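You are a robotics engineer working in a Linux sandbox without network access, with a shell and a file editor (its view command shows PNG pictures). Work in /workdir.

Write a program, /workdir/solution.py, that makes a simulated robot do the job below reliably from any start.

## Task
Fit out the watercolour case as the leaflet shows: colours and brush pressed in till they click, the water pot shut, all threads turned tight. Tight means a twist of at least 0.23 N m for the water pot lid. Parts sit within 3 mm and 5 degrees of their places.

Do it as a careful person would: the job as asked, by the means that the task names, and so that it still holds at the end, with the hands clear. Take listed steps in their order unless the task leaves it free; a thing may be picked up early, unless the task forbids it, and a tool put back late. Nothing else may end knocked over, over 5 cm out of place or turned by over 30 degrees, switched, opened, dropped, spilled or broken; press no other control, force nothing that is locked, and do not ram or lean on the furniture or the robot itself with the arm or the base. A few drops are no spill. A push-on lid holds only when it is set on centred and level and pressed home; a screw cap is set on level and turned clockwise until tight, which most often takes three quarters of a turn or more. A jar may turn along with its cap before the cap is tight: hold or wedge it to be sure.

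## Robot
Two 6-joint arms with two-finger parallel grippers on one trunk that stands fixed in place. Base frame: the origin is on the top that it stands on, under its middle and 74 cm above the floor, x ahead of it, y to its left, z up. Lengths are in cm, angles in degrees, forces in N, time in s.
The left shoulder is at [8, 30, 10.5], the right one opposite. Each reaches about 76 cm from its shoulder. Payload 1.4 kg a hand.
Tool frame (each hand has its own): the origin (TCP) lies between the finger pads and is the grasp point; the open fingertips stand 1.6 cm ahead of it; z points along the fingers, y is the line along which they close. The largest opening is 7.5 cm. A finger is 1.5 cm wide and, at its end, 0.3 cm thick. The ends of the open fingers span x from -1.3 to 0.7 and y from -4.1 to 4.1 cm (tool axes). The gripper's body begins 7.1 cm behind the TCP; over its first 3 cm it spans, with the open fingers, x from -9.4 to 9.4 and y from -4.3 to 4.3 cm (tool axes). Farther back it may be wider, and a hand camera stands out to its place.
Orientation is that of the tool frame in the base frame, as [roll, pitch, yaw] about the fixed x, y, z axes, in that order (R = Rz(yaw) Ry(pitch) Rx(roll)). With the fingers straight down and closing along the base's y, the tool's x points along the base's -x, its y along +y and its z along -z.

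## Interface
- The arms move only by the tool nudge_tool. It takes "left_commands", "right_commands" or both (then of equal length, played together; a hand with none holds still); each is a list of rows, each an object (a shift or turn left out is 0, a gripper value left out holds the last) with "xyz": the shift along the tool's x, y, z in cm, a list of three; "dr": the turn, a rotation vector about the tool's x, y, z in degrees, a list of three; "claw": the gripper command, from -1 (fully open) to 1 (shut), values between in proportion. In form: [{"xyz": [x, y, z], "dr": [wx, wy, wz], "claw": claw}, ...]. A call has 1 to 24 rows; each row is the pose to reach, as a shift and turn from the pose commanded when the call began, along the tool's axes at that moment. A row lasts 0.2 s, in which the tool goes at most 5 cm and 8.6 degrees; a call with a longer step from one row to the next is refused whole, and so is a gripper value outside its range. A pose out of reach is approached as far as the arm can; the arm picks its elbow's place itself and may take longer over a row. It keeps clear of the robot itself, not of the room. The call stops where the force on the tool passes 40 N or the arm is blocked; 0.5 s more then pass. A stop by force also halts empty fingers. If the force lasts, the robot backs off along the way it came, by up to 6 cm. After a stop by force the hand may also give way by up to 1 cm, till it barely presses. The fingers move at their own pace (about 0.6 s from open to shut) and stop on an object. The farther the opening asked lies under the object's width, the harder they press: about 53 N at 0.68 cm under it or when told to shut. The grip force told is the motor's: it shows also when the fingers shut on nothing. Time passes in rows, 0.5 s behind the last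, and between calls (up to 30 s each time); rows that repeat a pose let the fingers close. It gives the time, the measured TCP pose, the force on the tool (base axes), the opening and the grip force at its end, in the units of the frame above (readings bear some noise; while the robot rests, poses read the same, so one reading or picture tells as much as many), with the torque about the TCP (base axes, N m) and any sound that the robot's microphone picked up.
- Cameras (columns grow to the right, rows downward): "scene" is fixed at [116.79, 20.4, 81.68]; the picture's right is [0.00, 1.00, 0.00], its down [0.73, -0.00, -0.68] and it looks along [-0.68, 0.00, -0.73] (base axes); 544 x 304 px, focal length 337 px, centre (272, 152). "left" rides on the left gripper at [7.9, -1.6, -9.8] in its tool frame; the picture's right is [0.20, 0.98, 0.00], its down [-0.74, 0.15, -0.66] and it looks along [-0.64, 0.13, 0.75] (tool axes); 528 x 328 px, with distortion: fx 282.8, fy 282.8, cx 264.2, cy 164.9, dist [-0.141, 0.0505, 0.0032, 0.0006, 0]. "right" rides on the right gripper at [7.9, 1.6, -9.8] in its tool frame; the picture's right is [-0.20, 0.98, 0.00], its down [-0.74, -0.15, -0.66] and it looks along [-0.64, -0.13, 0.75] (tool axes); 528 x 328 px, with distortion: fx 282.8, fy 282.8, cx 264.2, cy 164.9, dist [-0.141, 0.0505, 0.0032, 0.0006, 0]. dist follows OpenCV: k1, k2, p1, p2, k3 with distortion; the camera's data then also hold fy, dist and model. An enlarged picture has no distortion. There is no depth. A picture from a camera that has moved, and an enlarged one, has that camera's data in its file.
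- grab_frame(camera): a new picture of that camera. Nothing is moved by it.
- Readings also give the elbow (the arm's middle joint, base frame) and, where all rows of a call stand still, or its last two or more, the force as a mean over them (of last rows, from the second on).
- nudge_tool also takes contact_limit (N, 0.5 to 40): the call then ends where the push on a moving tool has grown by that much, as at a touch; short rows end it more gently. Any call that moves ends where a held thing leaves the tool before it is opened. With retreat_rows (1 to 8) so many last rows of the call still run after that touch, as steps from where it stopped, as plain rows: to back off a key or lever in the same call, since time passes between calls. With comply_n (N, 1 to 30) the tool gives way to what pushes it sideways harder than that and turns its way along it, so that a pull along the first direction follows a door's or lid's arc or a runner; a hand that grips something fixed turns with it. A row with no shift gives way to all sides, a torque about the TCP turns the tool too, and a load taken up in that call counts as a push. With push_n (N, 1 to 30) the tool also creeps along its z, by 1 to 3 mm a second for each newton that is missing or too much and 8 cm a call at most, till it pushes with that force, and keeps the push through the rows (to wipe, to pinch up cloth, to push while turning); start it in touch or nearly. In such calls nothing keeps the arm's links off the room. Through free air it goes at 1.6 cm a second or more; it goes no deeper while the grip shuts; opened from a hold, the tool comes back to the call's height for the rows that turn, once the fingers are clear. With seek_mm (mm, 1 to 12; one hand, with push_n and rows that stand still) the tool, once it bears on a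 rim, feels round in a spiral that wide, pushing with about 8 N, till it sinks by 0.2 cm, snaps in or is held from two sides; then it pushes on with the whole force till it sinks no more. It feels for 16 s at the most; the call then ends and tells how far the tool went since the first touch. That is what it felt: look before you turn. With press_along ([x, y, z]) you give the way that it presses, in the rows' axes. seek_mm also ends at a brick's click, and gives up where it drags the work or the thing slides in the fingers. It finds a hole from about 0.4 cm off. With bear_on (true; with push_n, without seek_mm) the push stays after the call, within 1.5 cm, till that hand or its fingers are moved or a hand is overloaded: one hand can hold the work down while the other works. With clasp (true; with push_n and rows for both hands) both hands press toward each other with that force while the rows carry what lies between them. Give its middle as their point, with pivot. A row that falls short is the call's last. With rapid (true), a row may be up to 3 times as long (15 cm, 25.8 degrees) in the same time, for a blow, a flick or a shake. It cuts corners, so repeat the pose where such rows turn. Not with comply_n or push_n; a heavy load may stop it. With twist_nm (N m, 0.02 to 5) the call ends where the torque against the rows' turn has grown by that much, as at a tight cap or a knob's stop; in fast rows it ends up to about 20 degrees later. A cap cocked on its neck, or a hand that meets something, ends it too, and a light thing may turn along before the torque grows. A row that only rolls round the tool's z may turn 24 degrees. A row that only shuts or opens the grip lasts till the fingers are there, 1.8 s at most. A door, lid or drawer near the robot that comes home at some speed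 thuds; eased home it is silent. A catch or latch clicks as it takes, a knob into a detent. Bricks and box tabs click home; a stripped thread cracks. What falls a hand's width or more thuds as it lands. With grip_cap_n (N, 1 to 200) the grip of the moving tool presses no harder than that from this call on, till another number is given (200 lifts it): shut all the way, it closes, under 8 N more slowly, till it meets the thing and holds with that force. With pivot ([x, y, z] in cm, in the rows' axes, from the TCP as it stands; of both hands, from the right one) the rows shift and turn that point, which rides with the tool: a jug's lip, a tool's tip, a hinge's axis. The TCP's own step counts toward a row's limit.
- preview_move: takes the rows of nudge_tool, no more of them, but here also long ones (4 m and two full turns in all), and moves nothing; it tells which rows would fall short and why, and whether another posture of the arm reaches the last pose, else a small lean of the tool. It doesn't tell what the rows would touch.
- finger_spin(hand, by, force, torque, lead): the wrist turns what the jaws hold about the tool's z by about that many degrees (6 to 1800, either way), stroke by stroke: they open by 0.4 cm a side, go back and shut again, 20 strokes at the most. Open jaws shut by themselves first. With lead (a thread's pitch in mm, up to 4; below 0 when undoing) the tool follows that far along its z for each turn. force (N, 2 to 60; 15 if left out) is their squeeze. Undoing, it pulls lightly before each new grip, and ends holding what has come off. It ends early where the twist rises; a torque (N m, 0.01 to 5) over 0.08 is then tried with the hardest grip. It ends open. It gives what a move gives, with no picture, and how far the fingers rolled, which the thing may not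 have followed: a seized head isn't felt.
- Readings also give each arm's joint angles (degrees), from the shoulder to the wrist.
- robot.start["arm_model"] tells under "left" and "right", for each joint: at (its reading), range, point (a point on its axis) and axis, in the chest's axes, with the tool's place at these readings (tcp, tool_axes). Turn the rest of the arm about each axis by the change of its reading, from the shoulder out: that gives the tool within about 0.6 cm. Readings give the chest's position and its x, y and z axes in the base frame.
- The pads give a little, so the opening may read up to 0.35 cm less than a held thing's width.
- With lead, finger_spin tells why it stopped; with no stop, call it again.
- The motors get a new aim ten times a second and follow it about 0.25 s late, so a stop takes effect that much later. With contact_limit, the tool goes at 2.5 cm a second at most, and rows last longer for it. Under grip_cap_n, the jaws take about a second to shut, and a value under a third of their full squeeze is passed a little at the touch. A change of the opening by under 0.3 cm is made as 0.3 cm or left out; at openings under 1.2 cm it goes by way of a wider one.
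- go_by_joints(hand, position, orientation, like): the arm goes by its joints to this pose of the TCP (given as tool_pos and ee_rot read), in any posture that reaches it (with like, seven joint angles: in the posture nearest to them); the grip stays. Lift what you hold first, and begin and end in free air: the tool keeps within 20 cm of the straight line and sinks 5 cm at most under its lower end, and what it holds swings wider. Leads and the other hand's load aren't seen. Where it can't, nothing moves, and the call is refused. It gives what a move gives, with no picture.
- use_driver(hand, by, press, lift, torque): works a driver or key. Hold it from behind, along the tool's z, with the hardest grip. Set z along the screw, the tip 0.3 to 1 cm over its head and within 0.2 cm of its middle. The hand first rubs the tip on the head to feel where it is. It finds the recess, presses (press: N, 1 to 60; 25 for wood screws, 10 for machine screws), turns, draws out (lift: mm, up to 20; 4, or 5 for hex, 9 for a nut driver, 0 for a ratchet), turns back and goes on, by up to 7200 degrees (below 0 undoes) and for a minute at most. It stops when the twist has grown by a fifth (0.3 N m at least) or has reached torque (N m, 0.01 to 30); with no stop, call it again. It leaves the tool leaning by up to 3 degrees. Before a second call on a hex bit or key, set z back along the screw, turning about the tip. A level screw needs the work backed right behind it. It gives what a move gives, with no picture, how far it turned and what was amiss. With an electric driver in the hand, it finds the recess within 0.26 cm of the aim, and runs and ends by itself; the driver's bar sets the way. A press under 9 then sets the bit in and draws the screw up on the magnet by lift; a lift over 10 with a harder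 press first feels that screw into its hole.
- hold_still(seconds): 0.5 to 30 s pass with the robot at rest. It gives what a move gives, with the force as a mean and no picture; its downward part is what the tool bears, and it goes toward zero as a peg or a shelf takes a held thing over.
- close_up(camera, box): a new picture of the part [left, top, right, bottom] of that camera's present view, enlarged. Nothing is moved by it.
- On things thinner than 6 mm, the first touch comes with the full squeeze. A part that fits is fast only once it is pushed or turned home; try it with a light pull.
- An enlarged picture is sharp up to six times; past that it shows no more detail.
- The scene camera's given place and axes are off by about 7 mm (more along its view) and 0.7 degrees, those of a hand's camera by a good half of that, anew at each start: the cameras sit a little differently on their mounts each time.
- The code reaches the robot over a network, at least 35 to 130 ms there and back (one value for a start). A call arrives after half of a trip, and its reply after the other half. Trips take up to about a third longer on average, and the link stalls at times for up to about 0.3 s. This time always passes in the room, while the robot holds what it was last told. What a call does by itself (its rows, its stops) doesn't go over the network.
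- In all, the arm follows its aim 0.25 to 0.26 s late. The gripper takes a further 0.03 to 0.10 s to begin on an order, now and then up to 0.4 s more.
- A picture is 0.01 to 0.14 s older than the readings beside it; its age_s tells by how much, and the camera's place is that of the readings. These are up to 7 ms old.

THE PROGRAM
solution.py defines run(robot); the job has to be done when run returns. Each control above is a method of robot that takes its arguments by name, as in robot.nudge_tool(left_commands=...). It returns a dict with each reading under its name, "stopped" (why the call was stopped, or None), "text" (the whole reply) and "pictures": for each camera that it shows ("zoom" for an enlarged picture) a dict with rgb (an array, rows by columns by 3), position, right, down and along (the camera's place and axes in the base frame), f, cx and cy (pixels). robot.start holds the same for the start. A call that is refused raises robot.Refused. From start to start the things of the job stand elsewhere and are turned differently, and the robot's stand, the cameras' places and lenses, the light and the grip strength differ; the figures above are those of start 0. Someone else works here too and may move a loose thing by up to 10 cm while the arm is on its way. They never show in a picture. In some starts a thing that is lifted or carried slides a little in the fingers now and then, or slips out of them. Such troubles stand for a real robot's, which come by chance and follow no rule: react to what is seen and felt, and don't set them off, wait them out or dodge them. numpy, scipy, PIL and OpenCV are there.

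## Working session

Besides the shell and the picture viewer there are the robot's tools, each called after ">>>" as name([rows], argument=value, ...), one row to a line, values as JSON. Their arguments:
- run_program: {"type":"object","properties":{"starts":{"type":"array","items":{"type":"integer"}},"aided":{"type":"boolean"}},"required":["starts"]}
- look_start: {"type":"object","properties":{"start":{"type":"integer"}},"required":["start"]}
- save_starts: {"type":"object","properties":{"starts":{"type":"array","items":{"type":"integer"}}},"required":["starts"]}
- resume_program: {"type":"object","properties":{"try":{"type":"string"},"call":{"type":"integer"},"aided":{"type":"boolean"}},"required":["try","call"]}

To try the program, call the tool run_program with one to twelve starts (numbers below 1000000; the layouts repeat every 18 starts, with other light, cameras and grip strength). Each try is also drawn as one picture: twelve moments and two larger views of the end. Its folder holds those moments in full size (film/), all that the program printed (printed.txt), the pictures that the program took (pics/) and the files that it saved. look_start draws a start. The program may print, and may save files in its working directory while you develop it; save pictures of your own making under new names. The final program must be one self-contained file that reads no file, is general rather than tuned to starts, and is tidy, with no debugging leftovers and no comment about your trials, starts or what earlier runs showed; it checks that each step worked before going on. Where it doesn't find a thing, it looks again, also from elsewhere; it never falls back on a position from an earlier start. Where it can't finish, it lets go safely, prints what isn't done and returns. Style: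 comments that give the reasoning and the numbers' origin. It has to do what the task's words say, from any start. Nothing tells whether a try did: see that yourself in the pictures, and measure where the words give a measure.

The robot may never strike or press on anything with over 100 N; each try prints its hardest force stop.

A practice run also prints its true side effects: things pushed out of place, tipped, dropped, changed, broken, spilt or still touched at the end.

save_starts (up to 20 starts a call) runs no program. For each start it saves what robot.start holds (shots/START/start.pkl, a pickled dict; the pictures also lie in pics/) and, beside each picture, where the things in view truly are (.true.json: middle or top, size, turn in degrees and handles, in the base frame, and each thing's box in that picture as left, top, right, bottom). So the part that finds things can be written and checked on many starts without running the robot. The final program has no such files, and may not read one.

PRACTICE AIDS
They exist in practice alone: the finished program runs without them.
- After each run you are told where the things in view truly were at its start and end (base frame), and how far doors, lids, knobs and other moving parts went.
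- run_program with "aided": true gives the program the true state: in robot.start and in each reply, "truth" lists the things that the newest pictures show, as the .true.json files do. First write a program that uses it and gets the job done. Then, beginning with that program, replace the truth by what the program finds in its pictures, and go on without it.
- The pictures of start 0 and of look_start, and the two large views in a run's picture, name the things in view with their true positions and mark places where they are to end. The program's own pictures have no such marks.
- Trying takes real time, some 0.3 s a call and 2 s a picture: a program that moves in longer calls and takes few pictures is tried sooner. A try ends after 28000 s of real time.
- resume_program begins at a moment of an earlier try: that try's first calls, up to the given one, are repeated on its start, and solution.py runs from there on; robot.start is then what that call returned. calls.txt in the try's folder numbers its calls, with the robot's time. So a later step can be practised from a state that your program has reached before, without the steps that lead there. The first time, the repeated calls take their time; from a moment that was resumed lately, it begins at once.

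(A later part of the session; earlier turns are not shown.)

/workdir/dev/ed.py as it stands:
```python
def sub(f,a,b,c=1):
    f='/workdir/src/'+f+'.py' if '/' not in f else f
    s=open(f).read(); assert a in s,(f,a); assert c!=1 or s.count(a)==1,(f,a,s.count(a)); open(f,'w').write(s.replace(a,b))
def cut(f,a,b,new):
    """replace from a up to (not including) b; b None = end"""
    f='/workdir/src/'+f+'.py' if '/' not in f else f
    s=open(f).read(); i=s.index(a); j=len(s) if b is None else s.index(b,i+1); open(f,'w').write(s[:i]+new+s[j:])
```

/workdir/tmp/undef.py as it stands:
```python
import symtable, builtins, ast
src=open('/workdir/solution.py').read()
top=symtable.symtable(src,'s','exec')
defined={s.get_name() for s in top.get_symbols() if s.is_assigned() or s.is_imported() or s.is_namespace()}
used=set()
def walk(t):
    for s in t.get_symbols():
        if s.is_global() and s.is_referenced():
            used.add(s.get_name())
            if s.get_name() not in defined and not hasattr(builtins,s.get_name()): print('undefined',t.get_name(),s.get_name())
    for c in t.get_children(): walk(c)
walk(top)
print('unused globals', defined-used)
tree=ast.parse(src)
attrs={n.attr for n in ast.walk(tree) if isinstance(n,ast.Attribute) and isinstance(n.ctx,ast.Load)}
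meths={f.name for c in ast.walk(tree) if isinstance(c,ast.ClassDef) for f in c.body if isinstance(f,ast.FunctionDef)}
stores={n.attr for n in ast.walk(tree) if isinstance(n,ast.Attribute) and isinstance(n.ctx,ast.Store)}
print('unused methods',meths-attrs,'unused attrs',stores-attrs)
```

```bash
cd /workdir && sed -n 1,258p src/g_world.py
```

```text
# ======================================================================================
# Knowing where things are
# ======================================================================================

TUCKED = np.array([0, -20, 108, 80, 0, 0])  # a posture with the hand 18 cm out from the waist and as high


class World:
    """The robot's hands, and the poses of the things by their names."""

    def __init__(self, robot):
        self.robot = Link(robot)
        self.hands = {side: Hand(self.robot, side) for side in MIRROR}
        self.hand, self.other = self.hands.values()
        self.things, self.doubts, self.lost_at = {}, {}, {}
        self.brush_height = REST_HEIGHT  # till it has been taken off its rest
        self.round = ["lid", "pot"]  # till they make up the shut pot
        self.seated = set()  # what is in its place in the case
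        self.held, self.in_hand = None, None  # the name of what the hand holds, and its pose in the tool frame
        self.view, self.seen = None, set()  # the hand's last picture, and the parts in it
        self.scene_error, self.table = np.eye(4), None

    # ---------------------------------------------------------------- moving about

    @contextlib.contextmanager
    def other_hand(self):
        """Work with the other hand for a while."""
        self.hand, self.other, held, self.held = self.other, self.hand, self.held, None
        try:
            yield self.hand
        finally:
            self.hand, self.other, self.held = self.other, self.hand, held

    def space(self, opening=None, without=(), loaded=True):
        obstacles = [s for name, T in self.things.items() if name not in without for s in solids_of(name, T)]
        load = None
        if self.held and loaded:
            load = balls_of(self.held)
            load[:, :3] = carry(self.in_hand, load[:, :3])
        return Space(self.hand, self.hand.opening if opening is None else opening, obstacles,
                     None if "other arm" in without else self.other, load)

    def travel(self, q, margin=2.0):
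        """Go to a posture by a clear way."""
        if leeway(q) < 0:
            raise Trouble("a place is out of the arm's reach")
        if self.hand.follow(self.space().route(self.hand.q, q, margin)):
            raise Trouble("the arm was stopped: " + self.hand.reply["stopped"])
        self.hand.learn()

    def tuck(self):
        """Fold the arm up, and turn it off the case if it is near."""
        hand = self.hand
        Q = TUCKED + np.outer(np.arange(-110, 111, 10), np.eye(6)[0])
        beside = self.things["case"][:3, 3] + [0, -10 * np.sign(WAIST[hand.side][1]), 0]
        away = norm((forward(hand.base, Q)[:, :3, 3] - beside)[:, :2], axis=1)
        cost = 0.1 * np.abs(Q[:, 0] - hand.q[0]) + 10 * np.maximum(4 - self.space().gap(Q), 0) - np.minimum(away, 32)
        self.travel(Q[cost.argmin()], 3.0)

    def lookouts(self, point, distances, margin):
        """Clear postures that have the point in the camera's view, and how slantwise (degrees)."""
        hand = self.hand
        a, t, d = grid(np.arange(-100, 101, 25), [-20, 0, 15, 30, 45], distances)
        rolled = grid([-15, 0, 15], [30, 45, 60], [-90, -60, 60, 90], distances)
        turn, tilt, roll, away = np.c_[[a, t, 0 * a, d], rolled]
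        T = tool(np.zeros(3), bearing(point - WAIST[hand.side]) + turn, tilt, roll)
        # This line of sight passes over the fingertips and lies in the picture's upper half.
        sight = np.array([-0.39, -0.1 * MIRROR[hand.side], 0.92])
        T[:, :3, 3] = point - (T[:, :3, :3] @ (CAMERA_IN_TOOL[hand.side] + away[:, None] * sight)[..., None])[..., 0]
        Q, slant = inverse(hand.base, T), np.degrees(np.arccos(-(T[:, :3, :3] @ sight)[:, 2]))
        good = (hand.room(Q) > 6) & (self.space().gap(Q) > margin)
        return Q[good], slant[good]

    def face(self, point, distances=(20, 26, 32), avoid=()):
        """Go to a handy posture, unlike those to avoid, that has a point in view; tells whether there is one."""
        for margin, reach in ((2.5, distances), (1.0, (*distances, 38, 46))):
            Q, slant = self.lookouts(point, reach, margin)
            if len(Q):
                eyes = carry(forward(self.hand.base, Q), CAMERA_IN_TOOL[self.hand.side])
                cost = np.abs(slant - 20) + 0.1 * norm(Q - self.hand.q, axis=1) + norm(eyes - point, axis=1)
                for q in avoid:
                    cost += np.maximum(60 - norm(Q - q, axis=1), 0)
                self.travel(Q[cost.argmin()])
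                return True
        return False

    # ---------------------------------------------------------------- looking

    def hidden_from(self, view):
        """A test whether a point is out of the view's sight, or in a place where no loose part
        can be: the leaflet and the case's wells carry pictures of the parts."""
        screen, board = (solids_of(name, self.things[name])[0] for name in ("leaflet", "case"))

        def hidden(point):
            sight = np.linspace(point, view.eye, int(min(norm(view.eye - point), 200)) + 2)
            return (distance(sight, screen).min() < -1 or distance(point * [1, 1, 0], board) < 0.3
                    or norm(point - WAIST[self.hand.side]) > 90)
        return hidden

    def lost_on_case(self, view):
        """The lost parts that a view shows on the case. Only their size in a near picture tells the
        blocks' height, and sets them apart from the wells' labels, which seem to lie under the table."""
        lost, board = self.lost_at.keys() - self.seated, solids_of("case", self.things["case"])[0]

        def elsewhere(point):
            return distance(point * [1, 1, 0], board) > 1.5

        found = []
        if lost & set(COLOURS):
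            found += find_blocks(view, lambda p: elsewhere(p) or norm(p - view.eye) > 38, fallen=True)
        if "brush" in lost:
            found += find_brush(view, elsewhere, BRUSH_SEAT[2])
        return [(name, T, misfit + 1) for name, T, misfit in found if name in lost and T[2, 3] > 0.4]

    def note(self, views):
        """Note the loose parts that the views show; gives their names."""
        found, seen = [], set()
        for view in views:
            hidden = self.hidden_from(view)
            for name, T, misfit in (find_blocks(view, hidden) + find_round(view, hidden, self.round, self.things)
                                    + find_brush(view, hidden, self.brush_height) + self.lost_on_case(view)):
                # Mistakes come with few pixels to the cm, from afar or aslant: 1 at 20 cm, 3 at 45.
                sight = view.eye - T[:3, 3]
                if name in self.things and norm(self.things[name][:2, 3] - T[:2, 3]) < 2.1:
                    misfit = min(misfit, 0.5)  # two sightings agree on it
                found.append((misfit + 10 * norm(sight) / sight[2] / view.scale(T[:3, 3]), name, T))
        for doubt, name, T in sorted(found, key=lambda f: f[0]):
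            # A sighting replaces what was known of that part and of that spot, unless it is much the poorer.
            old = [n for n in LOOSE if n in self.things and (n == name or norm(self.things[n][:2, 3] - T[:2, 3]) < 2.1)]
            if (name != self.held and not {name, *old} & (seen | self.seated)
                    and all(doubt < self.doubts.get(n, 9) + 0.7 for n in old)):
                for other in old:
                    del self.things[other]
                self.things[name], self.doubts[name] = T, doubt
                seen.add(name)
        if "brush" in seen and self.brush_height:
            self.things["rest"] = upright(self.things["brush"])
        return seen

    def look(self):
        """Take a picture with the hand, and note the parts in it."""
        self.view = self.hand.look()
        self.seen = self.note([self.view])

    def search(self, name, *instead):
        """Look for a part, till it or one of the others shows: where it was last, with the fixed
        camera, then all round with the hand."""
        def missing():
            return self.things.keys().isdisjoint({name, *instead})

        if name in self.things:
            self.lost_at[name] = self.things.pop(name)[:3, 3] * [1, 1, 0]
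        near = self.lost_at.get(name, self.things["case"][:3, 3])
        far = 44 if name == "brush" else 33  # the whole of it has to be in the picture
        if name in self.lost_at and self.face(near + UP, (far - 5, far)):
            self.look()
        if missing():
            self.note(self.scene_tiles(self.scene_view()))
        # The parts lie within 50 cm of the case, in front of the leaflet.
        spots = around(self.things["case"], 48, 8)[:, :3, 3] + UP
        away = norm(spots - WAIST[self.hand.side], axis=1)
        spots = spots[(away > 12) & (away < 78) & (spots[:, 0] > 3) & (self.over_table(spots) > -14)
                      & (norm(spots - self.things["case"][:3, 3], axis=1) < 50)
                      & (carry(inv(self.things["leaflet"]), spots)[:, 1] < 6)]
        while missing() and len(spots):
            k = norm(spots - near, axis=1).argmin()
            spot, spots = spots[k], np.delete(spots, k, 0)
            if self.face(spot, (far - 5, far)):
                self.look()
                view = self.view
                open_view = view.pixels(spots)[:, 1] < 0.55 * view.size[1]  # the fingers hide the lower part
                spots = spots[~(view.shows(spots, 45) & open_view & (norm(spots - view.eye, axis=1) < far + 9))]
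        if missing():
            raise Trouble(f"the {name} is nowhere to be seen")

    def move_case(self, T):
        for name in self.things.keys() & self.seated:
            self.things[name] = T @ inv(self.things["case"]) @ self.things[name]
        self.things["case"] = T

    def see_case(self, view):
        """Note the case's pose from a close view; tells whether that worked."""
        wells, sizes = well_colours(self.seated)
        case, score = find_case(view, self.things["case"], 1.2, 2.5, self.seated)
        anywhere, best = find_case(view, self.things["case"], 12, 30, self.seated)
        moved = best > max(score + 1, 3)
        case = anywhere if moved else self.things["case"]
        shown = view.shows(carry(case, wells), 8)
        if shown.sum() < 2:
            return False
        fit = fit_patches(view, case, wells[shown], sizes[shown], (0.5, 0.5, 0.12, 0.3, 0.3, 2), 9 if moved else 7)
        if fit.agree.sum() < 30:
            return False
        self.move_case(fit.T)
        return True

    def look_at_case(self):
        """Find the case from above, and with the fixed camera if it is no longer there."""
        tried = []
        for _ in range(3):
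            self.move_case(upright(self.things["case"]))
            wells = carry(self.things["case"], WELLS["pink"])
            if self.face(wells, (24, 30), tried) and self.see_case(self.hand.look()):
                return
            tried.append(self.hand.q)
            case, score = find_case(self.scene_view(), self.things["case"], 20, 45, self.seated)
            if score > 2.4:
                self.move_case(case)
        raise Trouble("the case is not found")

    def see_leaflet(self):
        """Find the leaflet anew, with the hand's camera and the fixed one."""
        views = []
        if self.face(carry(self.things["leaflet"], [0, 4, 8]), (32, 40)):
            views.append(self.hand.look())
        leaflet, match = find_leaflet(views + [self.scene_view()], around(self.things["leaflet"], 6, 1, 15, 3))
        if match > 0.4:
            self.things["leaflet"] = leaflet

    def scene_view(self, box=None):
        """The fixed camera's picture, or an enlarged part of it, with the arms marked."""
        if box is None:
            view = View(self.robot.grab_frame(camera="scene")["pictures"]["scene"])
        else:
            view = View(self.robot.close_up(camera="scene", box=[int(v) for v in box])["pictures"]["zoom"])
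        view.T = self.scene_error @ view.T
        for hand in self.hands.values():
            view.block(*arm_balls(hand.base, hand.q, hand_balls(hand.side, hand.opening)))
        return view

    def scene_tiles(self, scene):
        """Enlarged pictures, at 8 pixels per cm, of what the arm can reach; they overlap."""
        size = scene.size * min(scene.scale(self.things["case"][:3, 3]) / 8, 0.6)
        counts = np.ceil((scene.size - 0.2 * size) / (0.8 * size)).astype(int)
        tiles = []
        for corner in itertools.product(*(np.linspace(0, s, n) for s, n in zip(scene.size - size, counts))):
            spots = scene.on_plane(corner + size * np.array(grid([0.2, 0.5, 0.8], [0.2, 0.5, 0.8])).T, 0)
            if ((norm(spots - WAIST[self.hand.side], axis=1) < 75) & (spots[:, 0] > 8)).any():
                tiles.append(self.scene_view([*corner, *(corner + size)]))
        return tiles

    # ---------------------------------------------------------------- the start

    def sight_of_case(self, view, guess):
        """The case's pose in the frame of a camera that is not calibrated yet, or None. Each degree
        that it looks higher than is read distorts a slanting view by 3 %, so try several."""
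        read, tries = view.T, []
        across = heading(bearing(guess[:3, 3] - view.eye) + 90)
        for nod in range(-8, 9, 2):
            view.T = twist([*view.eye, *(nod * across)]) @ pose(read[:3, :3])
            tries.append((*find_case(view, guess, 14, 30, self.seated), view.T))
        case, score, view.T = max(tries, key=lambda t: t[1])
        fit = fit_patches(view, case, *well_colours(self.seated), (1.5, 1.5, 1.5, 5, 5, 5), 9)
        # From afar only a third of the thin rims may show, but all the colours; chance gives under 1.
        return inv(view.T) @ fit.T if score * fit.share > 1.8 else None
```

```bash
cd /workdir && cat > tmp/edit9.py <<'EOF'
import sys; sys.path.insert(0, 'dev')
from ed import sub, cut
sub('g_world', '''        for distances, steepest in (((20, 24, 28), 48), ((22, 28, 36, 44), 62)):
''', '''        # Near and steep views tell the most; an arm that is far off or hemmed in has few of them.
        for distances, steepest in (((20, 24, 28), 48), ((22, 28, 36, 44), 62), (range(24, 53, 4), 66)):
''')
EOF
./py tmp/edit9.py && ./mkfinal && awk 'length>120' solution.py && ./py tmp/undef.py; cp solution.py tmp/final_v3.py
```

```text
unused globals {'run'}
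unused methods {'__getattr__'} unused attrs set()
```

>>> run_program(starts=[500,511,512,513,514,515,516,517,518,519,520,521])

```text
start 500: the program ran to its end; ended at 887 s after 623 calls; force stops 0; side effects: none; picture: runs/079_start500/film.png
truly, at the start (base frame, cm): watercolour case middle [48.3, -39.6, 1.5], turned -48.0 degrees; water pot middle [69.9, -42.1, 2.2], turned -45.0 degrees; watercolour block middle [31.2, -30.9, 0.8], turned -80.0 degrees; watercolour block middle [30.2, -12.7, 0.8], turned -6.0 degrees; watercolour block middle [34.7, -20.0, 0.8], turned -26.0 degrees; watercolour block middle [51.4, -60.3, 0.8], turned -49.0 degrees; watercolour block middle [44.4, -18.4, 0.8], turned -45.0 degrees; watercolour block middle [66.0, -68.0, 0.8], turned -73.0 degrees; watercolour block middle [22.1, -29.2, 0.8], turned -45.0 degrees; watercolour block middle [35.9, -27.4, 0.8], turned -63.0 degrees; watercolour block middle [47.3, -58.2, 0.8], turned -48.0 degrees; watercolour block middle [18.8, -25.4, 0.8], turned -49.0 degrees; water pot lid middle [61.8, -53.0, 0.7], turned 128.0 degrees; travel brush middle [54.0, -25.1, 1.8], turned -38.0 degrees; etching press drive gear middle [51.1, 29.8, 7.0], turned to 0.0 degrees (shut 0.0, open 360.0); etching press roller middle [66.2, 45.0, 16.3], turned to 0.0 degrees (shut 0.0, open 360.0)
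truly, at the end (base frame, cm): watercolour case middle [48.3, -39.6, 1.5], turned -48.0 degrees; water pot middle [56.9, -45.3, 3.8], turned -9.0 degrees; watercolour block middle [44.2, -28.5, 1.9], turned -48.0 degrees; watercolour block middle [46.8, -31.4, 1.9], turned -48.0 degrees; watercolour block middle [49.5, -34.3, 1.9], turned -48.0 degrees; watercolour block middle [52.1, -37.2, 1.9], turned -48.0 degrees; watercolour block middle [54.7, -40.1, 1.9], turned -48.0 degrees; watercolour block middle [40.4, -32.0, 1.9], turned -48.0 degrees; watercolour block middle [43.0, -34.9, 1.9], turned -48.0 degrees; watercolour block middle [45.6, -37.8, 1.9], turned -48.0 degrees; watercolour block middle [48.2, -40.7, 1.9], turned -48.0 degrees; watercolour block middle [50.8, -43.6, 1.9], turned -49.0 degrees; water pot lid middle [56.9, -45.3, 5.9], turned -36.0 degrees; travel brush middle [44.0, -43.2, 2.7], turned -48.0 degrees; etching press drive gear middle [51.1, 29.8, 7.0], turned to 0.0 degrees (shut 0.0, open 360.0); brush rest middle [53.5, -24.7, 0.9], turned -38.0 degrees
truly, parts that move: etching press drive gear turns from 0 (shut) to 360 (open) degrees: 0 at the start, 0 to 0 on the way, 0 at the end; etching press roller turns from 0 (shut) to 360 (open) degrees: 0 at the start, 0 to 0 on the way, 0 at the end
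click_in: the pink doesn't click
All parts are in place.

start 511: the program ran to its end; ended at 791 s after 621 calls; force stops 0; side effects: none; picture: runs/079_start511/film.png
truly, at the start (base frame, cm): watercolour case middle [22.2, -19.7, 1.5], turned -98.0 degrees; water pot middle [35.4, -39.1, 2.2], turned -98.0 degrees; watercolour block middle [7.5, -4.0, 0.8], turned -130.0 degrees; watercolour block middle [34.0, 17.5, 0.8], turned -55.0 degrees; watercolour block middle [34.2, 10.8, 0.8], turned -60.0 degrees; watercolour block middle [28.7, -38.0, 0.8], turned -57.0 degrees; watercolour block middle [31.1, 1.4, 0.8], turned -54.0 degrees; watercolour block middle [9.6, -42.8, 0.8], turned -84.0 degrees; watercolour block middle [18.0, 0.0, 0.8], turned -74.0 degrees; watercolour block middle [23.6, 4.6, 0.8], turned -110.0 degrees; watercolour block middle [18.9, -42.2, 0.8], turned -122.0 degrees; watercolour block middle [24.2, 17.3, 0.8], turned -114.0 degrees; water pot lid middle [35.4, -49.2, 0.7], turned 81.0 degrees; travel brush middle [38.3, -19.5, 1.8], turned -107.0 degrees; brush rest middle [38.5, -18.9, 0.9], turned -107.0 degrees; watercolour leaflet middle [55.3, -7.6, 13.3], turned -89.0 degrees
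truly, at the end (base frame, cm): watercolour case middle [22.2, -19.7, 1.5], turned -98.0 degrees; water pot middle [23.3, -30.1, 3.8], turned -36.0 degrees; watercolour block middle [28.2, -9.6, 1.9], turned -98.0 degrees; watercolour block middle [27.6, -13.4, 1.9], turned -99.0 degrees; watercolour block middle [27.0, -17.3, 1.9], turned 81.0 degrees; watercolour block middle [26.4, -21.1, 1.9], turned -98.0 degrees; watercolour block middle [25.9, -25.1, 1.9], turned 82.0 degrees; watercolour block middle [23.0, -8.8, 1.9], turned 82.0 degrees; watercolour block middle [22.4, -12.7, 1.9], turned -98.0 degrees; watercolour block middle [21.9, -16.5, 1.9], turned 82.0 degrees; watercolour block middle [21.3, -20.4, 1.9], turned -99.0 degrees; watercolour block middle [20.7, -24.2, 1.9], turned -99.0 degrees; water pot lid middle [23.3, -30.1, 5.9], turned 143.0 degrees; travel brush middle [16.7, -18.7, 2.7], turned -99.0 degrees; brush rest middle [38.5, -18.9, 0.9], turned -107.0 degrees
truly, parts that move: etching press drive gear turns from 0 (shut) to 360 (open) degrees: 0 at the start, 0 to 0 on the way, 0 at the end
click_in: the black doesn't go into its place
click_in: the black doesn't go into its place
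click_in: the green doesn't go into its place
All parts are in place.

start 512: the program ran to its end; ended at 1026 s after 731 calls; force stops 0; side effects: none; picture: runs/079_start512/film.png
truly, at the start (base frame, cm): watercolour case middle [47.9, 31.9, 1.5], turned 35.0 degrees; water pot middle [56.3, 54.5, 2.2], turned 58.0 degrees; watercolour block middle [36.8, 14.4, 0.8], turned 3.0 degrees; watercolour block middle [14.9, 17.3, 0.8], turned 23.0 degrees; watercolour block middle [26.0, 36.4, 0.8], turned 18.0 degrees; watercolour block middle [66.2, 52.6, 0.8], turned 82.0 degrees; watercolour block middle [21.1, 20.9, 0.8], turned 47.0 degrees; watercolour block middle [73.3, 39.1, 0.8], turned 61.0 degrees; watercolour block middle [42.5, 8.4, 0.8], turned 58.0 degrees; watercolour block middle [28.1, 24.6, 0.8], turned 13.0 degrees; watercolour block middle [65.6, 45.9, 0.8], turned 12.0 degrees; watercolour block middle [29.1, 12.4, 0.8], turned 6.0 degrees; water pot lid middle [57.3, 63.8, 0.7], turned -150.0 degrees; travel brush middle [36.0, 50.4, 1.8], turned 60.0 degrees; brush rest middle [35.7, 49.8, 0.9], turned 60.0 degrees; watercolour leaflet middle [28.5, 65.7, 13.3], turned 44.0 degrees
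truly, at the end (base frame, cm): watercolour case middle [47.9, 32.0, 1.5], turned 35.0 degrees; water pot middle [54.8, 39.8, 3.8], turned 163.0 degrees; watercolour block middle [36.5, 29.3, 1.9], turned 34.0 degrees; watercolour block middle [39.7, 31.6, 1.9], turned 35.0 degrees; watercolour block middle [42.9, 33.8, 1.9], turned 35.0 degrees; watercolour block middle [46.1, 36.0, 1.9], turned 35.0 degrees; watercolour block middle [49.3, 38.3, 1.9], turned -145.0 degrees; watercolour block middle [39.4, 25.1, 1.9], turned -145.0 degrees; watercolour block middle [42.6, 27.3, 1.9], turned 35.0 degrees; watercolour block middle [45.8, 29.5, 1.9], turned 35.0 degrees; watercolour block middle [49.0, 31.8, 1.9], turned -145.0 degrees; watercolour block middle [52.2, 34.0, 1.9], turned 35.0 degrees; water pot lid middle [54.8, 39.8, 5.9], turned 112.0 degrees; travel brush middle [51.0, 27.3, 2.7], turned 36.0 degrees; brush rest middle [35.7, 49.8, 0.9], turned 60.0 degrees; watercolour leaflet middle [28.5, 65.7, 13.3], turned 44.0 degrees
truly, parts that move: etching press drive gear turns from 0 (shut) to 360 (open) degrees: 0 at the start, 0 to 0 on the way, 0 at the end
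All parts are in place.

start 513: the program ran to its end; ended at 924 s after 643 calls; force stops 0; side effects: none; picture: runs/079_start513/film.png
truly, at the start (base frame, cm): watercolour case middle [48.9, 27.3, 1.5], turned 48.0 degrees; water pot middle [54.6, 51.4, 2.2], turned 39.0 degrees; watercolour block middle [43.9, 6.7, 0.8], turned 20.0 degrees; watercolour block middle [15.2, 11.2, 0.8], turned 96.0 degrees; watercolour block middle [33.7, 12.3, 0.8], turned 56.0 degrees; watercolour block middle [68.1, 47.1, 0.8], turned 25.0 degrees; watercolour block middle [20.3, 18.7, 0.8], turned 38.0 degrees; watercolour block middle [78.1, 44.1, 0.8], turned 79.0 degrees; watercolour block middle [21.9, 9.7, 0.8], turned 19.0 degrees; watercolour block middle [29.6, 19.6, 0.8], turned 38.0 degrees; watercolour block middle [58.7, 42.4, 0.8], turned 37.0 degrees; watercolour block middle [32.2, 0.6, 0.8], turned 26.0 degrees; water pot lid middle [61.0, 55.1, 0.7], turned -118.0 degrees; travel brush middle [43.9, 42.8, 1.8], turned 42.0 degrees; watercolour leaflet middle [29.7, 52.8, 13.3], turned 55.0 degrees; etching press bed middle [-25.5, 59.4, 11.4], slid to 0.0 (shut 0.0, open 38.0)
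truly, at the end (base frame, cm): watercolour case middle [48.8, 27.2, 1.5], turned 48.0 degrees; water pot middle [53.4, 36.5, 3.8], turned 68.0 degrees; watercolour block middle [38.2, 22.0, 1.9], turned 49.0 degrees; watercolour block middle [40.8, 24.9, 1.9], turned -131.0 degrees; watercolour block middle [43.4, 27.8, 1.9], turned -131.0 degrees; watercolour block middle [46.0, 30.8, 1.9], turned 49.0 degrees; watercolour block middle [48.6, 33.7, 1.9], turned 48.0 degrees; watercolour block middle [42.1, 18.5, 1.9], turned -131.0 degrees; watercolour block middle [44.7, 21.5, 1.9], turned 48.0 degrees; watercolour block middle [47.3, 24.4, 1.9], turned 48.0 degrees; watercolour block middle [49.9, 27.3, 1.9], turned 49.0 degrees; watercolour block middle [52.5, 30.2, 1.9], turned 48.0 degrees; water pot lid middle [53.4, 36.5, 5.9], turned 164.0 degrees; travel brush middle [52.8, 23.4, 2.7], turned 49.0 degrees; watercolour leaflet middle [27.3, 55.3, 13.3], turned 47.0 degrees; brush rest middle [43.4, 42.4, 0.9], turned 42.0 degrees
truly, parts that move: etching press bed slides from 0 (shut) to 380 (open) mm: 0 at the start, 0 to 0 on the way, 0 at the end; etching press drive gear turns from 0 (shut) to 360 (open) degrees: 0 at the start, 0 to 0 on the way, 0 at the end
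All parts are in place.

start 514: the program ran to its end; ended at 647 s after 485 calls; force stops 1, the hardest at 40 N; side effects: none; picture: runs/079_start514/film.png
truly, at the start (base frame, cm): watercolour case middle [21.6, -17.0, 1.5], turned -98.0 degrees; water pot middle [29.6, -38.1, 2.2], turned -82.0 degrees; watercolour block middle [13.3, 1.9, 0.8], turned -84.0 degrees; watercolour block middle [33.0, 16.5, 0.8], turned -46.0 degrees; watercolour block middle [37.1, -4.1, 0.8], turned -85.0 degrees; watercolour block middle [11.9, -46.4, 0.8], turned -63.0 degrees; watercolour block middle [34.5, 8.0, 0.8], turned -118.0 degrees; watercolour block middle [19.6, -56.1, 0.8], turned -66.0 degrees; watercolour block middle [9.0, 6.6, 0.8], turned -57.0 degrees; watercolour block middle [19.8, 5.8, 0.8], turned -61.0 degrees; watercolour block middle [22.7, -41.1, 0.8], turned -115.0 degrees; watercolour block middle [17.5, 11.5, 0.8], turned -127.0 degrees; water pot lid middle [32.4, -49.4, 0.7], turned 117.0 degrees; travel brush middle [35.2, -18.2, 1.8], turned -95.0 degrees; brush rest middle [35.2, -17.6, 0.9], turned -95.0 degrees; watercolour leaflet middle [54.0, -12.3, 13.3], turned -95.0 degrees
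truly, at the end (base frame, cm): watercolour case middle [21.5, -17.1, 1.5], turned -98.0 degrees; water pot middle [22.7, -27.5, 3.8], turned -82.0 degrees; watercolour block middle [27.3, -6.9, 1.9], turned -98.0 degrees; watercolour block middle [26.8, -10.7, 1.9], turned -98.0 degrees; watercolour block middle [26.3, -14.6, 1.9], turned -98.0 degrees; watercolour block middle [25.7, -18.4, 1.9], turned 83.0 degrees; watercolour block middle [25.2, -22.3, 1.9], turned -98.0 degrees; watercolour block middle [22.2, -6.2, 1.9], turned 83.0 degrees; watercolour block middle [21.6, -10.0, 1.9], turned -98.0 degrees; watercolour block middle [21.1, -13.9, 1.9], turned -99.0 degrees; watercolour block middle [20.6, -17.8, 1.9], turned 83.0 degrees; watercolour block middle [20.1, -21.6, 1.9], turned -97.0 degrees; water pot lid middle [22.7, -27.5, 5.9], turned 91.0 degrees; travel brush middle [16.0, -16.2, 2.7], turned -98.0 degrees; brush rest middle [35.2, -17.6, 0.9], turned -95.0 degrees; watercolour leaflet middle [54.0, -12.3, 13.3], turned -95.0 degrees
truly, parts that move: etching press drive gear turns from 0 (shut) to 360 (open) degrees: 0 at the start, 0 to 0 on the way, 0 at the end
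All parts are in place.

start 515: the program ran to its end; ended at 746 s after 557 calls; force stops 0; side effects: none; picture: runs/079_start515/film.png
truly, at the start (base frame, cm): watercolour case middle [43.0, -34.1, 1.5], turned -41.0 degrees; water pot middle [62.8, -44.4, 2.2], turned -38.0 degrees; watercolour block middle [26.0, -26.5, 0.8], turned -85.0 degrees; watercolour block middle [23.2, -5.6, 0.8], turned -24.0 degrees; watercolour block middle [40.6, -14.2, 0.8], turned -12.0 degrees; watercolour block middle [57.0, -53.2, 0.8], turned -23.0 degrees; watercolour block middle [24.3, -19.5, 0.8], turned -69.0 degrees; watercolour block middle [63.7, -62.2, 0.8], turned -7.0 degrees; watercolour block middle [21.2, -15.0, 0.8], turned -62.0 degrees; watercolour block middle [31.5, -17.3, 0.8], turned -86.0 degrees; watercolour block middle [56.0, -46.0, 0.8], turned -46.0 degrees; watercolour block middle [13.8, -10.7, 0.8], turned -24.0 degrees; water pot lid middle [71.3, -42.5, 0.7], turned 140.0 degrees; travel brush middle [56.8, -30.6, 1.8], turned -55.0 degrees; etching press drive gear middle [44.0, 36.9, 7.0], turned to 0.0 degrees (shut 0.0, open 360.0); etching press roller middle [59.1, 52.0, 16.3], turned to 0.0 degrees (shut 0.0, open 360.0)
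truly, at the end (base frame, cm): watercolour case middle [42.9, -34.1, 1.5], turned -41.0 degrees; water pot middle [52.3, -38.7, 3.8], turned -25.0 degrees; watercolour block middle [37.5, -23.7, 1.9], turned -41.0 degrees; watercolour block middle [40.4, -26.2, 1.9], turned -41.0 degrees; watercolour block middle [43.4, -28.8, 1.9], turned -40.0 degrees; watercolour block middle [46.4, -31.3, 1.9], turned -41.0 degrees; watercolour block middle [49.3, -33.8, 1.9], turned -41.0 degrees; watercolour block middle [34.1, -27.6, 1.9], turned -41.0 degrees; watercolour block middle [37.1, -30.2, 1.9], turned -41.0 degrees; watercolour block middle [40.0, -32.7, 1.9], turned 139.0 degrees; watercolour block middle [43.0, -35.2, 1.9], turned -41.0 degrees; watercolour block middle [45.9, -37.8, 1.9], turned -41.0 degrees; water pot lid middle [52.3, -38.7, 5.9], turned -140.0 degrees; travel brush middle [39.1, -38.3, 2.7], turned -41.0 degrees; etching press drive gear middle [44.0, 36.9, 7.0], turned to 0.0 degrees (shut 0.0, open 360.0); brush rest middle [56.5, -30.1, 0.9], turned -55.0 degrees
truly, parts that move: etching press drive gear turns from 0 (shut) to 360 (open) degrees: 0 at the start, 0 to 0 on the way, 0 at the end; etching press roller turns from 0 (shut) to 360 (open) degrees: 0 at the start, 0 to 0 on the way, 0 at the end
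All parts are in place.

start 516: the program ran to its end; ended at 1002 s after 751 calls; force stops 0; side effects: none; picture: runs/079_start516/film.png
truly, at the start (base frame, cm): watercolour case middle [49.1, 33.9, 1.5], turned 70.0 degrees; water pot middle [56.2, 57.6, 2.2], turned 36.0 degrees; watercolour block middle [35.4, 16.2, 0.8], turned 56.0 degrees; watercolour block middle [20.7, 11.4, 0.8], turned 53.0 degrees; watercolour block middle [21.7, 32.4, 0.8], turned 77.0 degrees; watercolour block middle [70.4, 50.8, 0.8], turned 31.0 degrees; watercolour block middle [24.2, 20.2, 0.8], turned 18.0 degrees; watercolour block middle [80.2, 47.3, 0.8], turned 78.0 degrees; watercolour block middle [40.6, 12.9, 0.8], turned 20.0 degrees; watercolour block middle [31.5, 22.7, 0.8], turned 57.0 degrees; watercolour block middle [70.8, 41.1, 0.8], turned 43.0 degrees; watercolour block middle [30.1, 1.1, 0.8], turned -6.0 degrees; water pot lid middle [66.5, 56.9, 0.7], turned -145.0 degrees; travel brush middle [40.8, 51.4, 1.8], turned 57.0 degrees; brush rest middle [40.4, 50.9, 0.9], turned 57.0 degrees; watercolour leaflet middle [29.4, 66.7, 13.3], turned 49.0 degrees
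truly, at the end (base frame, cm): watercolour case middle [49.0, 33.9, 1.5], turned 69.0 degrees; water pot middle [50.2, 44.3, 3.8], turned 15.0 degrees; watercolour block middle [41.1, 25.3, 1.9], turned -111.0 degrees; watercolour block middle [42.4, 28.9, 1.9], turned 69.0 degrees; watercolour block middle [43.8, 32.6, 1.9], turned 69.0 degrees; watercolour block middle [45.2, 36.2, 1.9], turned 69.0 degrees; watercolour block middle [46.6, 39.9, 1.9], turned 69.0 degrees; watercolour block middle [45.9, 23.4, 1.9], turned 69.0 degrees; watercolour block middle [47.3, 27.1, 1.9], turned 69.0 degrees; watercolour block middle [48.7, 30.7, 1.9], turned 69.0 degrees; watercolour block middle [50.1, 34.4, 1.9], turned 69.0 degrees; watercolour block middle [51.4, 38.0, 1.9], turned 69.0 degrees; water pot lid middle [50.2, 44.3, 5.9], turned 17.0 degrees; travel brush middle [54.2, 31.8, 2.7], turned 70.0 degrees; brush rest middle [40.4, 50.9, 0.9], turned 57.0 degrees; watercolour leaflet middle [29.4, 66.7, 13.3], turned 49.0 degrees
truly, parts that move: etching press drive gear turns from 0 (shut) to 360 (open) degrees: 0 at the start, 0 to 0 on the way, 0 at the end
click_in: the orange doesn't go into its place
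All parts are in place.

start 517: the program ran to its end; ended at 876 s after 646 calls; force stops 0; side effects: none; picture: runs/079_start517/film.png
truly, at the start (base frame, cm): watercolour case middle [42.7, -32.5, 1.5], turned -36.0 degrees; water pot middle [63.4, -42.1, 2.2], turned -43.0 degrees; watercolour block middle [19.9, -31.9, 0.8], turned -97.0 degrees; watercolour block middle [24.6, 1.1, 0.8], turned -66.0 degrees; watercolour block middle [26.9, -10.9, 0.8], turned -20.0 degrees; watercolour block middle [49.2, -57.5, 0.8], turned -31.0 degrees; watercolour block middle [36.6, -12.8, 0.8], turned -77.0 degrees; watercolour block middle [57.4, -63.7, 0.8], turned -77.0 degrees; watercolour block middle [17.9, -26.3, 0.8], turned -41.0 degrees; watercolour block middle [27.9, -16.6, 0.8], turned -56.0 degrees; watercolour block middle [39.5, -52.5, 0.8], turned -84.0 degrees; watercolour block middle [26.9, -3.6, 0.8], turned -53.0 degrees; water pot lid middle [64.9, -53.7, 0.7], turned 142.0 degrees; travel brush middle [59.7, -28.6, 1.8], turned -35.0 degrees; etching press drive gear middle [44.0, 36.9, 7.0], turned to 0.0 degrees (shut 0.0, open 360.0); etching press roller middle [59.1, 52.0, 16.3], turned to 0.0 degrees (shut 0.0, open 360.0)
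truly, at the end (base frame, cm): watercolour case middle [42.5, -32.6, 1.5], turned -35.0 degrees; water pot middle [52.3, -36.4, 3.8], turned -32.0 degrees; watercolour block middle [36.1, -22.7, 1.9], turned -35.0 degrees; watercolour block middle [39.3, -25.0, 1.9], turned 145.0 degrees; watercolour block middle [42.5, -27.2, 1.9], turned -35.0 degrees; watercolour block middle [45.7, -29.5, 1.9], turned -35.0 degrees; watercolour block middle [48.9, -31.7, 1.9], turned 145.0 degrees; watercolour block middle [33.1, -27.0, 1.9], turned -36.0 degrees; watercolour block middle [36.3, -29.2, 1.9], turned -35.0 degrees; watercolour block middle [39.5, -31.5, 1.9], turned -35.0 degrees; watercolour block middle [42.7, -33.7, 1.9], turned -36.0 degrees; watercolour block middle [45.9, -36.0, 1.9], turned -35.0 degrees; water pot lid middle [52.3, -36.4, 5.9], turned 11.0 degrees; travel brush middle [39.2, -37.1, 2.7], turned -35.0 degrees; etching press drive gear middle [44.0, 36.9, 7.0], turned to 0.0 degrees (shut 0.0, open 360.0)
truly, parts that move: etching press drive gear turns from 0 (shut) to 360 (open) degrees: 0 at the start, 0 to 0 on the way, 0 at the end; etching press roller turns from 0 (shut) to 360 (open) degrees: 0 at the start, 0 to 0 on the way, 0 at the end
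click_in: the yellow doesn't go into its place
seat_pot: the shut pot doesn't go into its place
seat_pot: the shut pot doesn't go into its place
All parts are in place.

start 518: the program ran to its end; ended at 850 s after 602 calls; force stops 0; side effects: none; picture: runs/079_start518/film.png
truly, at the start (base frame, cm): watercolour case middle [48.3, -39.6, 1.5], turned -48.0 degrees; water pot middle [69.9, -42.1, 2.2], turned -45.0 degrees; watercolour block middle [31.2, -30.9, 0.8], turned -80.0 degrees; watercolour block middle [30.2, -12.7, 0.8], turned -6.0 degrees; watercolour block middle [34.7, -20.0, 0.8], turned -26.0 degrees; watercolour block middle [51.4, -60.3, 0.8], turned -49.0 degrees; watercolour block middle [44.4, -18.4, 0.8], turned -45.0 degrees; watercolour block middle [66.0, -68.0, 0.8], turned -73.0 degrees; watercolour block middle [22.1, -29.2, 0.8], turned -45.0 degrees; watercolour block middle [35.9, -27.4, 0.8], turned -63.0 degrees; watercolour block middle [47.3, -58.2, 0.8], turned -48.0 degrees; water pot lid middle [61.8, -53.0, 0.7], turned 128.0 degrees; travel brush middle [54.0, -25.1, 1.8], turned -38.0 degrees; etching press drive gear middle [51.1, 29.8, 7.0], turned to 0.0 degrees (shut 0.0, open 360.0); etching press roller middle [66.2, 45.0, 16.3], turned to 0.0 degrees (shut 0.0, open 360.0); etching press bed middle [80.6, 32.5, 11.4], slid to 0.0 (shut 0.0, open 38.0)
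truly, at the end (base frame, cm): watercolour case middle [48.2, -39.6, 1.5], turned -48.0 degrees; water pot middle [56.9, -45.4, 3.8], turned -128.0 degrees; watercolour block middle [44.2, -28.6, 1.9], turned -48.0 degrees; watercolour block middle [46.8, -31.5, 1.9], turned -48.0 degrees; watercolour block middle [49.4, -34.4, 1.9], turned -48.0 degrees; watercolour block middle [52.0, -37.3, 1.9], turned -48.0 degrees; watercolour block middle [54.6, -40.2, 1.9], turned -48.0 degrees; watercolour block middle [40.3, -32.0, 1.9], turned -48.0 degrees; watercolour block middle [42.9, -34.9, 1.9], turned -48.0 degrees; watercolour block middle [45.5, -37.8, 1.9], turned -48.0 degrees; watercolour block middle [48.1, -40.8, 1.9], turned -48.0 degrees; watercolour block middle [50.8, -43.7, 1.9], turned -48.0 degrees; water pot lid middle [56.9, -45.4, 5.9], turned -90.0 degrees; travel brush middle [43.9, -43.2, 2.7], turned -48.0 degrees; etching press drive gear middle [51.1, 29.8, 7.0], turned to 0.0 degrees (shut 0.0, open 360.0); brush rest middle [53.5, -24.7, 0.9], turned -38.0 degrees
truly, parts that move: etching press drive gear turns from 0 (shut) to 360 (open) degrees: 0 at the start, 0 to 0 on the way, 0 at the end; etching press roller turns from 0 (shut) to 360 (open) degrees: 0 at the start, 0 to 0 on the way, 0 at the end; etching press bed slides from 0 (shut) to 380 (open) mm: 0 at the start, 0 to 0 on the way, 0 at the end
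All parts are in place.

start 519: the program ran to its end; ended at 857 s after 608 calls; force stops 0; side effects: none; picture: runs/079_start519/film.png
truly, at the start (base frame, cm): watercolour case middle [48.3, 27.1, 1.5], turned 63.0 degrees; water pot middle [55.7, 50.7, 2.2], turned 52.0 degrees; watercolour block middle [37.5, 5.9, 0.8], turned 33.0 degrees; watercolour block middle [19.3, 8.9, 0.8], turned 61.0 degrees; watercolour block middle [22.9, 12.8, 0.8], turned 79.0 degrees; watercolour block middle [71.1, 35.0, 0.8], turned 64.0 degrees; watercolour block middle [25.2, 21.4, 0.8], turned 56.0 degrees; watercolour block middle [71.9, 47.0, 0.8], turned 31.0 degrees; watercolour block middle [30.2, 4.2, 0.8], turned 50.0 degrees; watercolour block middle [32.3, 12.0, 0.8], turned 73.0 degrees; watercolour block middle [62.0, 45.7, 0.8], turned 58.0 degrees; watercolour block middle [28.8, 16.6, 0.8], turned 24.0 degrees; water pot lid middle [63.3, 58.0, 0.7], turned -149.0 degrees; travel brush middle [38.4, 39.7, 1.8], turned 40.0 degrees; watercolour leaflet middle [30.4, 53.5, 13.3], turned 47.0 degrees; brush rest middle [37.9, 39.3, 0.9], turned 40.0 degrees
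truly, at the end (base frame, cm): watercolour case middle [48.4, 27.1, 1.5], turned 63.0 degrees; water pot middle [50.6, 37.3, 3.8], turned 101.0 degrees; watercolour block middle [39.5, 19.4, 1.9], turned -117.0 degrees; watercolour block middle [41.3, 22.9, 1.9], turned 63.0 degrees; watercolour block middle [43.0, 26.4, 1.9], turned -117.0 degrees; watercolour block middle [44.8, 29.8, 1.9], turned 63.0 degrees; watercolour block middle [46.6, 33.3, 1.9], turned 63.0 degrees; watercolour block middle [44.1, 17.1, 1.9], turned -117.0 degrees; watercolour block middle [45.9, 20.5, 1.9], turned -117.0 degrees; watercolour block middle [47.7, 24.0, 1.9], turned 63.0 degrees; watercolour block middle [49.4, 27.5, 1.9], turned 63.0 degrees; watercolour block middle [51.2, 31.0, 1.9], turned 63.0 degrees; water pot lid middle [50.6, 37.3, 5.9], turned -152.0 degrees; travel brush middle [53.3, 24.5, 2.7], turned 63.0 degrees; watercolour leaflet middle [28.1, 56.0, 13.3], turned 39.0 degrees; brush rest middle [37.9, 39.3, 0.9], turned 40.0 degrees
truly, parts that move: etching press drive gear turns from 0 (shut) to 360 (open) degrees: 0 at the start, 0 to 0 on the way, 0 at the end
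All parts are in place.

start 520: the program ran to its end; ended at 744 s after 561 calls; force stops 0; side effects: none; picture: runs/079_start520/film.png
truly, at the start (base frame, cm): watercolour case middle [43.3, -33.7, 1.5], turned -42.0 degrees; water pot middle [59.9, -46.7, 2.2], turned -67.0 degrees; watercolour block middle [21.7, -27.3, 0.8], turned -72.0 degrees; watercolour block middle [30.1, -6.7, 0.8], turned -43.0 degrees; watercolour block middle [38.5, -7.4, 0.8], turned -36.0 degrees; watercolour block middle [48.6, -57.8, 0.8], turned -45.0 degrees; watercolour block middle [37.4, -14.0, 0.8], turned -26.0 degrees; watercolour block middle [63.1, -61.6, 0.8], turned -31.0 degrees; watercolour block middle [28.3, -12.4, 0.8], turned -41.0 degrees; watercolour block middle [21.8, -19.7, 0.8], turned -20.0 degrees; watercolour block middle [40.4, -52.0, 0.8], turned -50.0 degrees; watercolour block middle [9.8, -15.6, 0.8], turned -33.0 degrees; water pot lid middle [68.7, -50.3, 0.7], turned 126.0 degrees; travel brush middle [59.0, -31.7, 1.8], turned -42.0 degrees; etching press drive gear middle [44.0, 36.9, 7.0], turned to 0.0 degrees (shut 0.0, open 360.0); etching press roller middle [59.1, 52.0, 16.3], turned to 0.0 degrees (shut 0.0, open 360.0)
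truly, at the end (base frame, cm): watercolour case middle [43.3, -33.6, 1.5], turned -42.0 degrees; water pot middle [52.5, -38.5, 3.8], turned -149.0 degrees; watercolour block middle [38.2, -23.1, 1.9], turned -42.0 degrees; watercolour block middle [41.1, -25.7, 1.9], turned -42.0 degrees; watercolour block middle [43.9, -28.3, 1.9], turned -42.0 degrees; watercolour block middle [46.8, -30.9, 1.9], turned -42.0 degrees; watercolour block middle [49.7, -33.5, 1.9], turned -42.0 degrees; watercolour block middle [34.7, -26.9, 1.9], turned -42.0 degrees; watercolour block middle [37.6, -29.5, 1.9], turned 138.0 degrees; watercolour block middle [40.5, -32.2, 1.9], turned -42.0 degrees; watercolour block middle [43.4, -34.8, 1.9], turned -42.0 degrees; watercolour block middle [46.3, -37.4, 1.9], turned 138.0 degrees; water pot lid middle [52.5, -38.5, 5.9], turned -101.0 degrees; travel brush middle [39.4, -37.7, 2.7], turned -42.0 degrees; etching press drive gear middle [44.0, 36.9, 7.0], turned to 0.0 degrees (shut 0.0, open 360.0)
truly, parts that move: etching press drive gear turns from 0 (shut) to 360 (open) degrees: 0 at the start, 0 to 0 on the way, 0 at the end; etching press roller turns from 0 (shut) to 360 (open) degrees: 0 at the start, 0 to 0 on the way, 0 at the end
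click_in: the fingers don't get round the black
All parts are in place.

start 521: the program ran to its end; ended at 693 s after 517 calls; force stops 0; side effects: none; picture: runs/079_start521/film.png
truly, at the start (base frame, cm): watercolour case middle [43.7, -33.8, 1.5], turned -38.0 degrees; water pot middle [60.9, -43.9, 2.2], turned -24.0 degrees; watercolour block middle [21.7, -30.0, 0.8], turned -60.0 degrees; watercolour block middle [23.5, -20.4, 0.8], turned -22.0 degrees; watercolour block middle [23.5, -9.2, 0.8], turned -25.0 degrees; watercolour block middle [46.0, -56.9, 0.8], turned -20.0 degrees; watercolour block middle [25.7, -13.2, 0.8], turned -47.0 degrees; watercolour block middle [72.9, -55.5, 0.8], turned -76.0 degrees; watercolour block middle [15.3, -21.8, 0.8], turned -24.0 degrees; watercolour block middle [46.9, -14.6, 0.8], turned -89.0 degrees; watercolour block middle [41.4, -50.1, 0.8], turned -60.0 degrees; watercolour block middle [20.4, -24.7, 0.8], turned -37.0 degrees; water pot lid middle [61.5, -59.2, 0.7], turned 132.0 degrees; travel brush middle [56.7, -27.2, 1.8], turned -51.0 degrees; etching press drive gear middle [44.0, 36.9, 7.0], turned to 0.0 degrees (shut 0.0, open 360.0); etching press roller middle [59.1, 52.0, 16.3], turned to 0.0 degrees (shut 0.0, open 360.0)
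truly, at the end (base frame, cm): watercolour case middle [43.7, -33.8, 1.5], turned -38.0 degrees; water pot middle [53.2, -37.9, 3.8], turned -128.0 degrees; watercolour block middle [37.8, -23.6, 1.9], turned -39.0 degrees; watercolour block middle [40.9, -26.0, 1.9], turned -38.0 degrees; watercolour block middle [44.0, -28.4, 1.9], turned -38.0 degrees; watercolour block middle [47.0, -30.8, 1.9], turned -38.0 degrees; watercolour block middle [50.1, -33.2, 1.9], turned 142.0 degrees; watercolour block middle [34.6, -27.6, 1.9], turned -38.0 degrees; watercolour block middle [37.7, -30.1, 1.9], turned -38.0 degrees; watercolour block middle [40.7, -32.5, 1.9], turned -38.0 degrees; watercolour block middle [43.8, -34.9, 1.9], turned -38.0 degrees; watercolour block middle [46.9, -37.3, 1.9], turned -38.0 degrees; water pot lid middle [53.2, -37.9, 5.9], turned -79.0 degrees; travel brush middle [40.1, -38.1, 2.7], turned -38.0 degrees; etching press drive gear middle [44.0, 36.9, 7.0], turned to 0.0 degrees (shut 0.0, open 360.0)
truly, parts that move: etching press drive gear turns from 0 (shut) to 360 (open) degrees: 0 at the start, 0 to 0 on the way, 0 at the end; etching press roller turns from 0 (shut) to 360 (open) degrees: 0 at the start, 0 to 0 on the way, 0 at the end
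All parts are in place.
```

View /workdir/runs/079_start514/film.png

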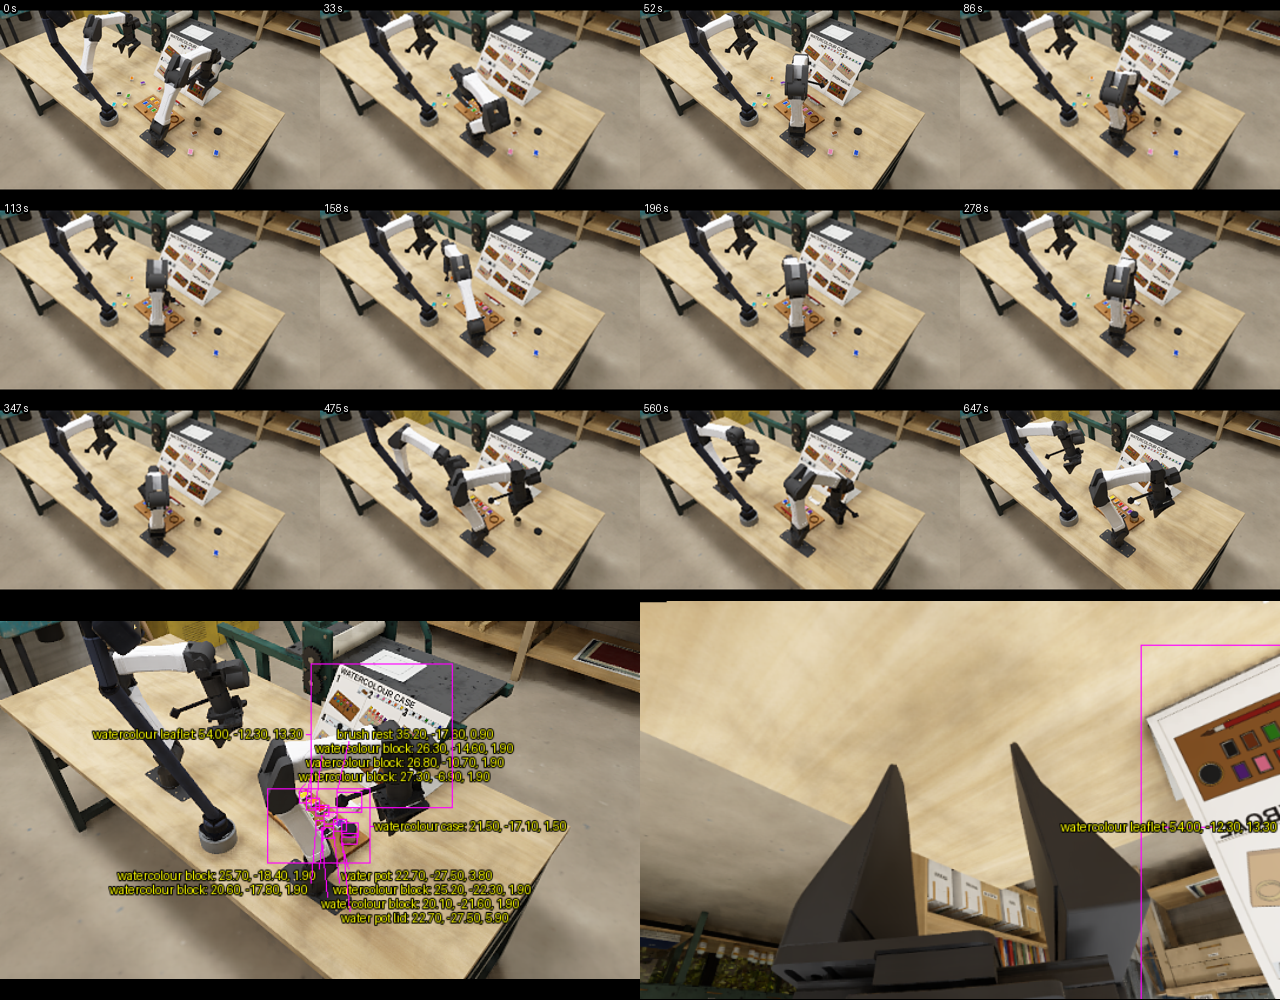

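```bash
cd /workdir && ls runs/079_start514 && grep -n -i "stop" runs/079_start514/calls.txt | cut -c1-260 | head -20; head -5 runs/079_start514/calls.txt | cut -c1-300
```

```text
calls.txt
film
film.png
pics
printed.txt
solution.py
1 0.1 s grab_frame
2 0.9 s close_up
3 1.1 s close_up
4 1.2 s close_up
5 1.3 s close_up
```

```bash
cd /workdir && cat runs/079_start514/printed.txt | head; awk '{print $1,$2,$4,$5,$6,$7,$8,$9,$10}' runs/079_start514/calls.txt | sed -n 380,485p | cut -c1-80 | paste - - - | column -t | cut -c1-200
```

```text
All parts are in place.bash: column: command not found
```

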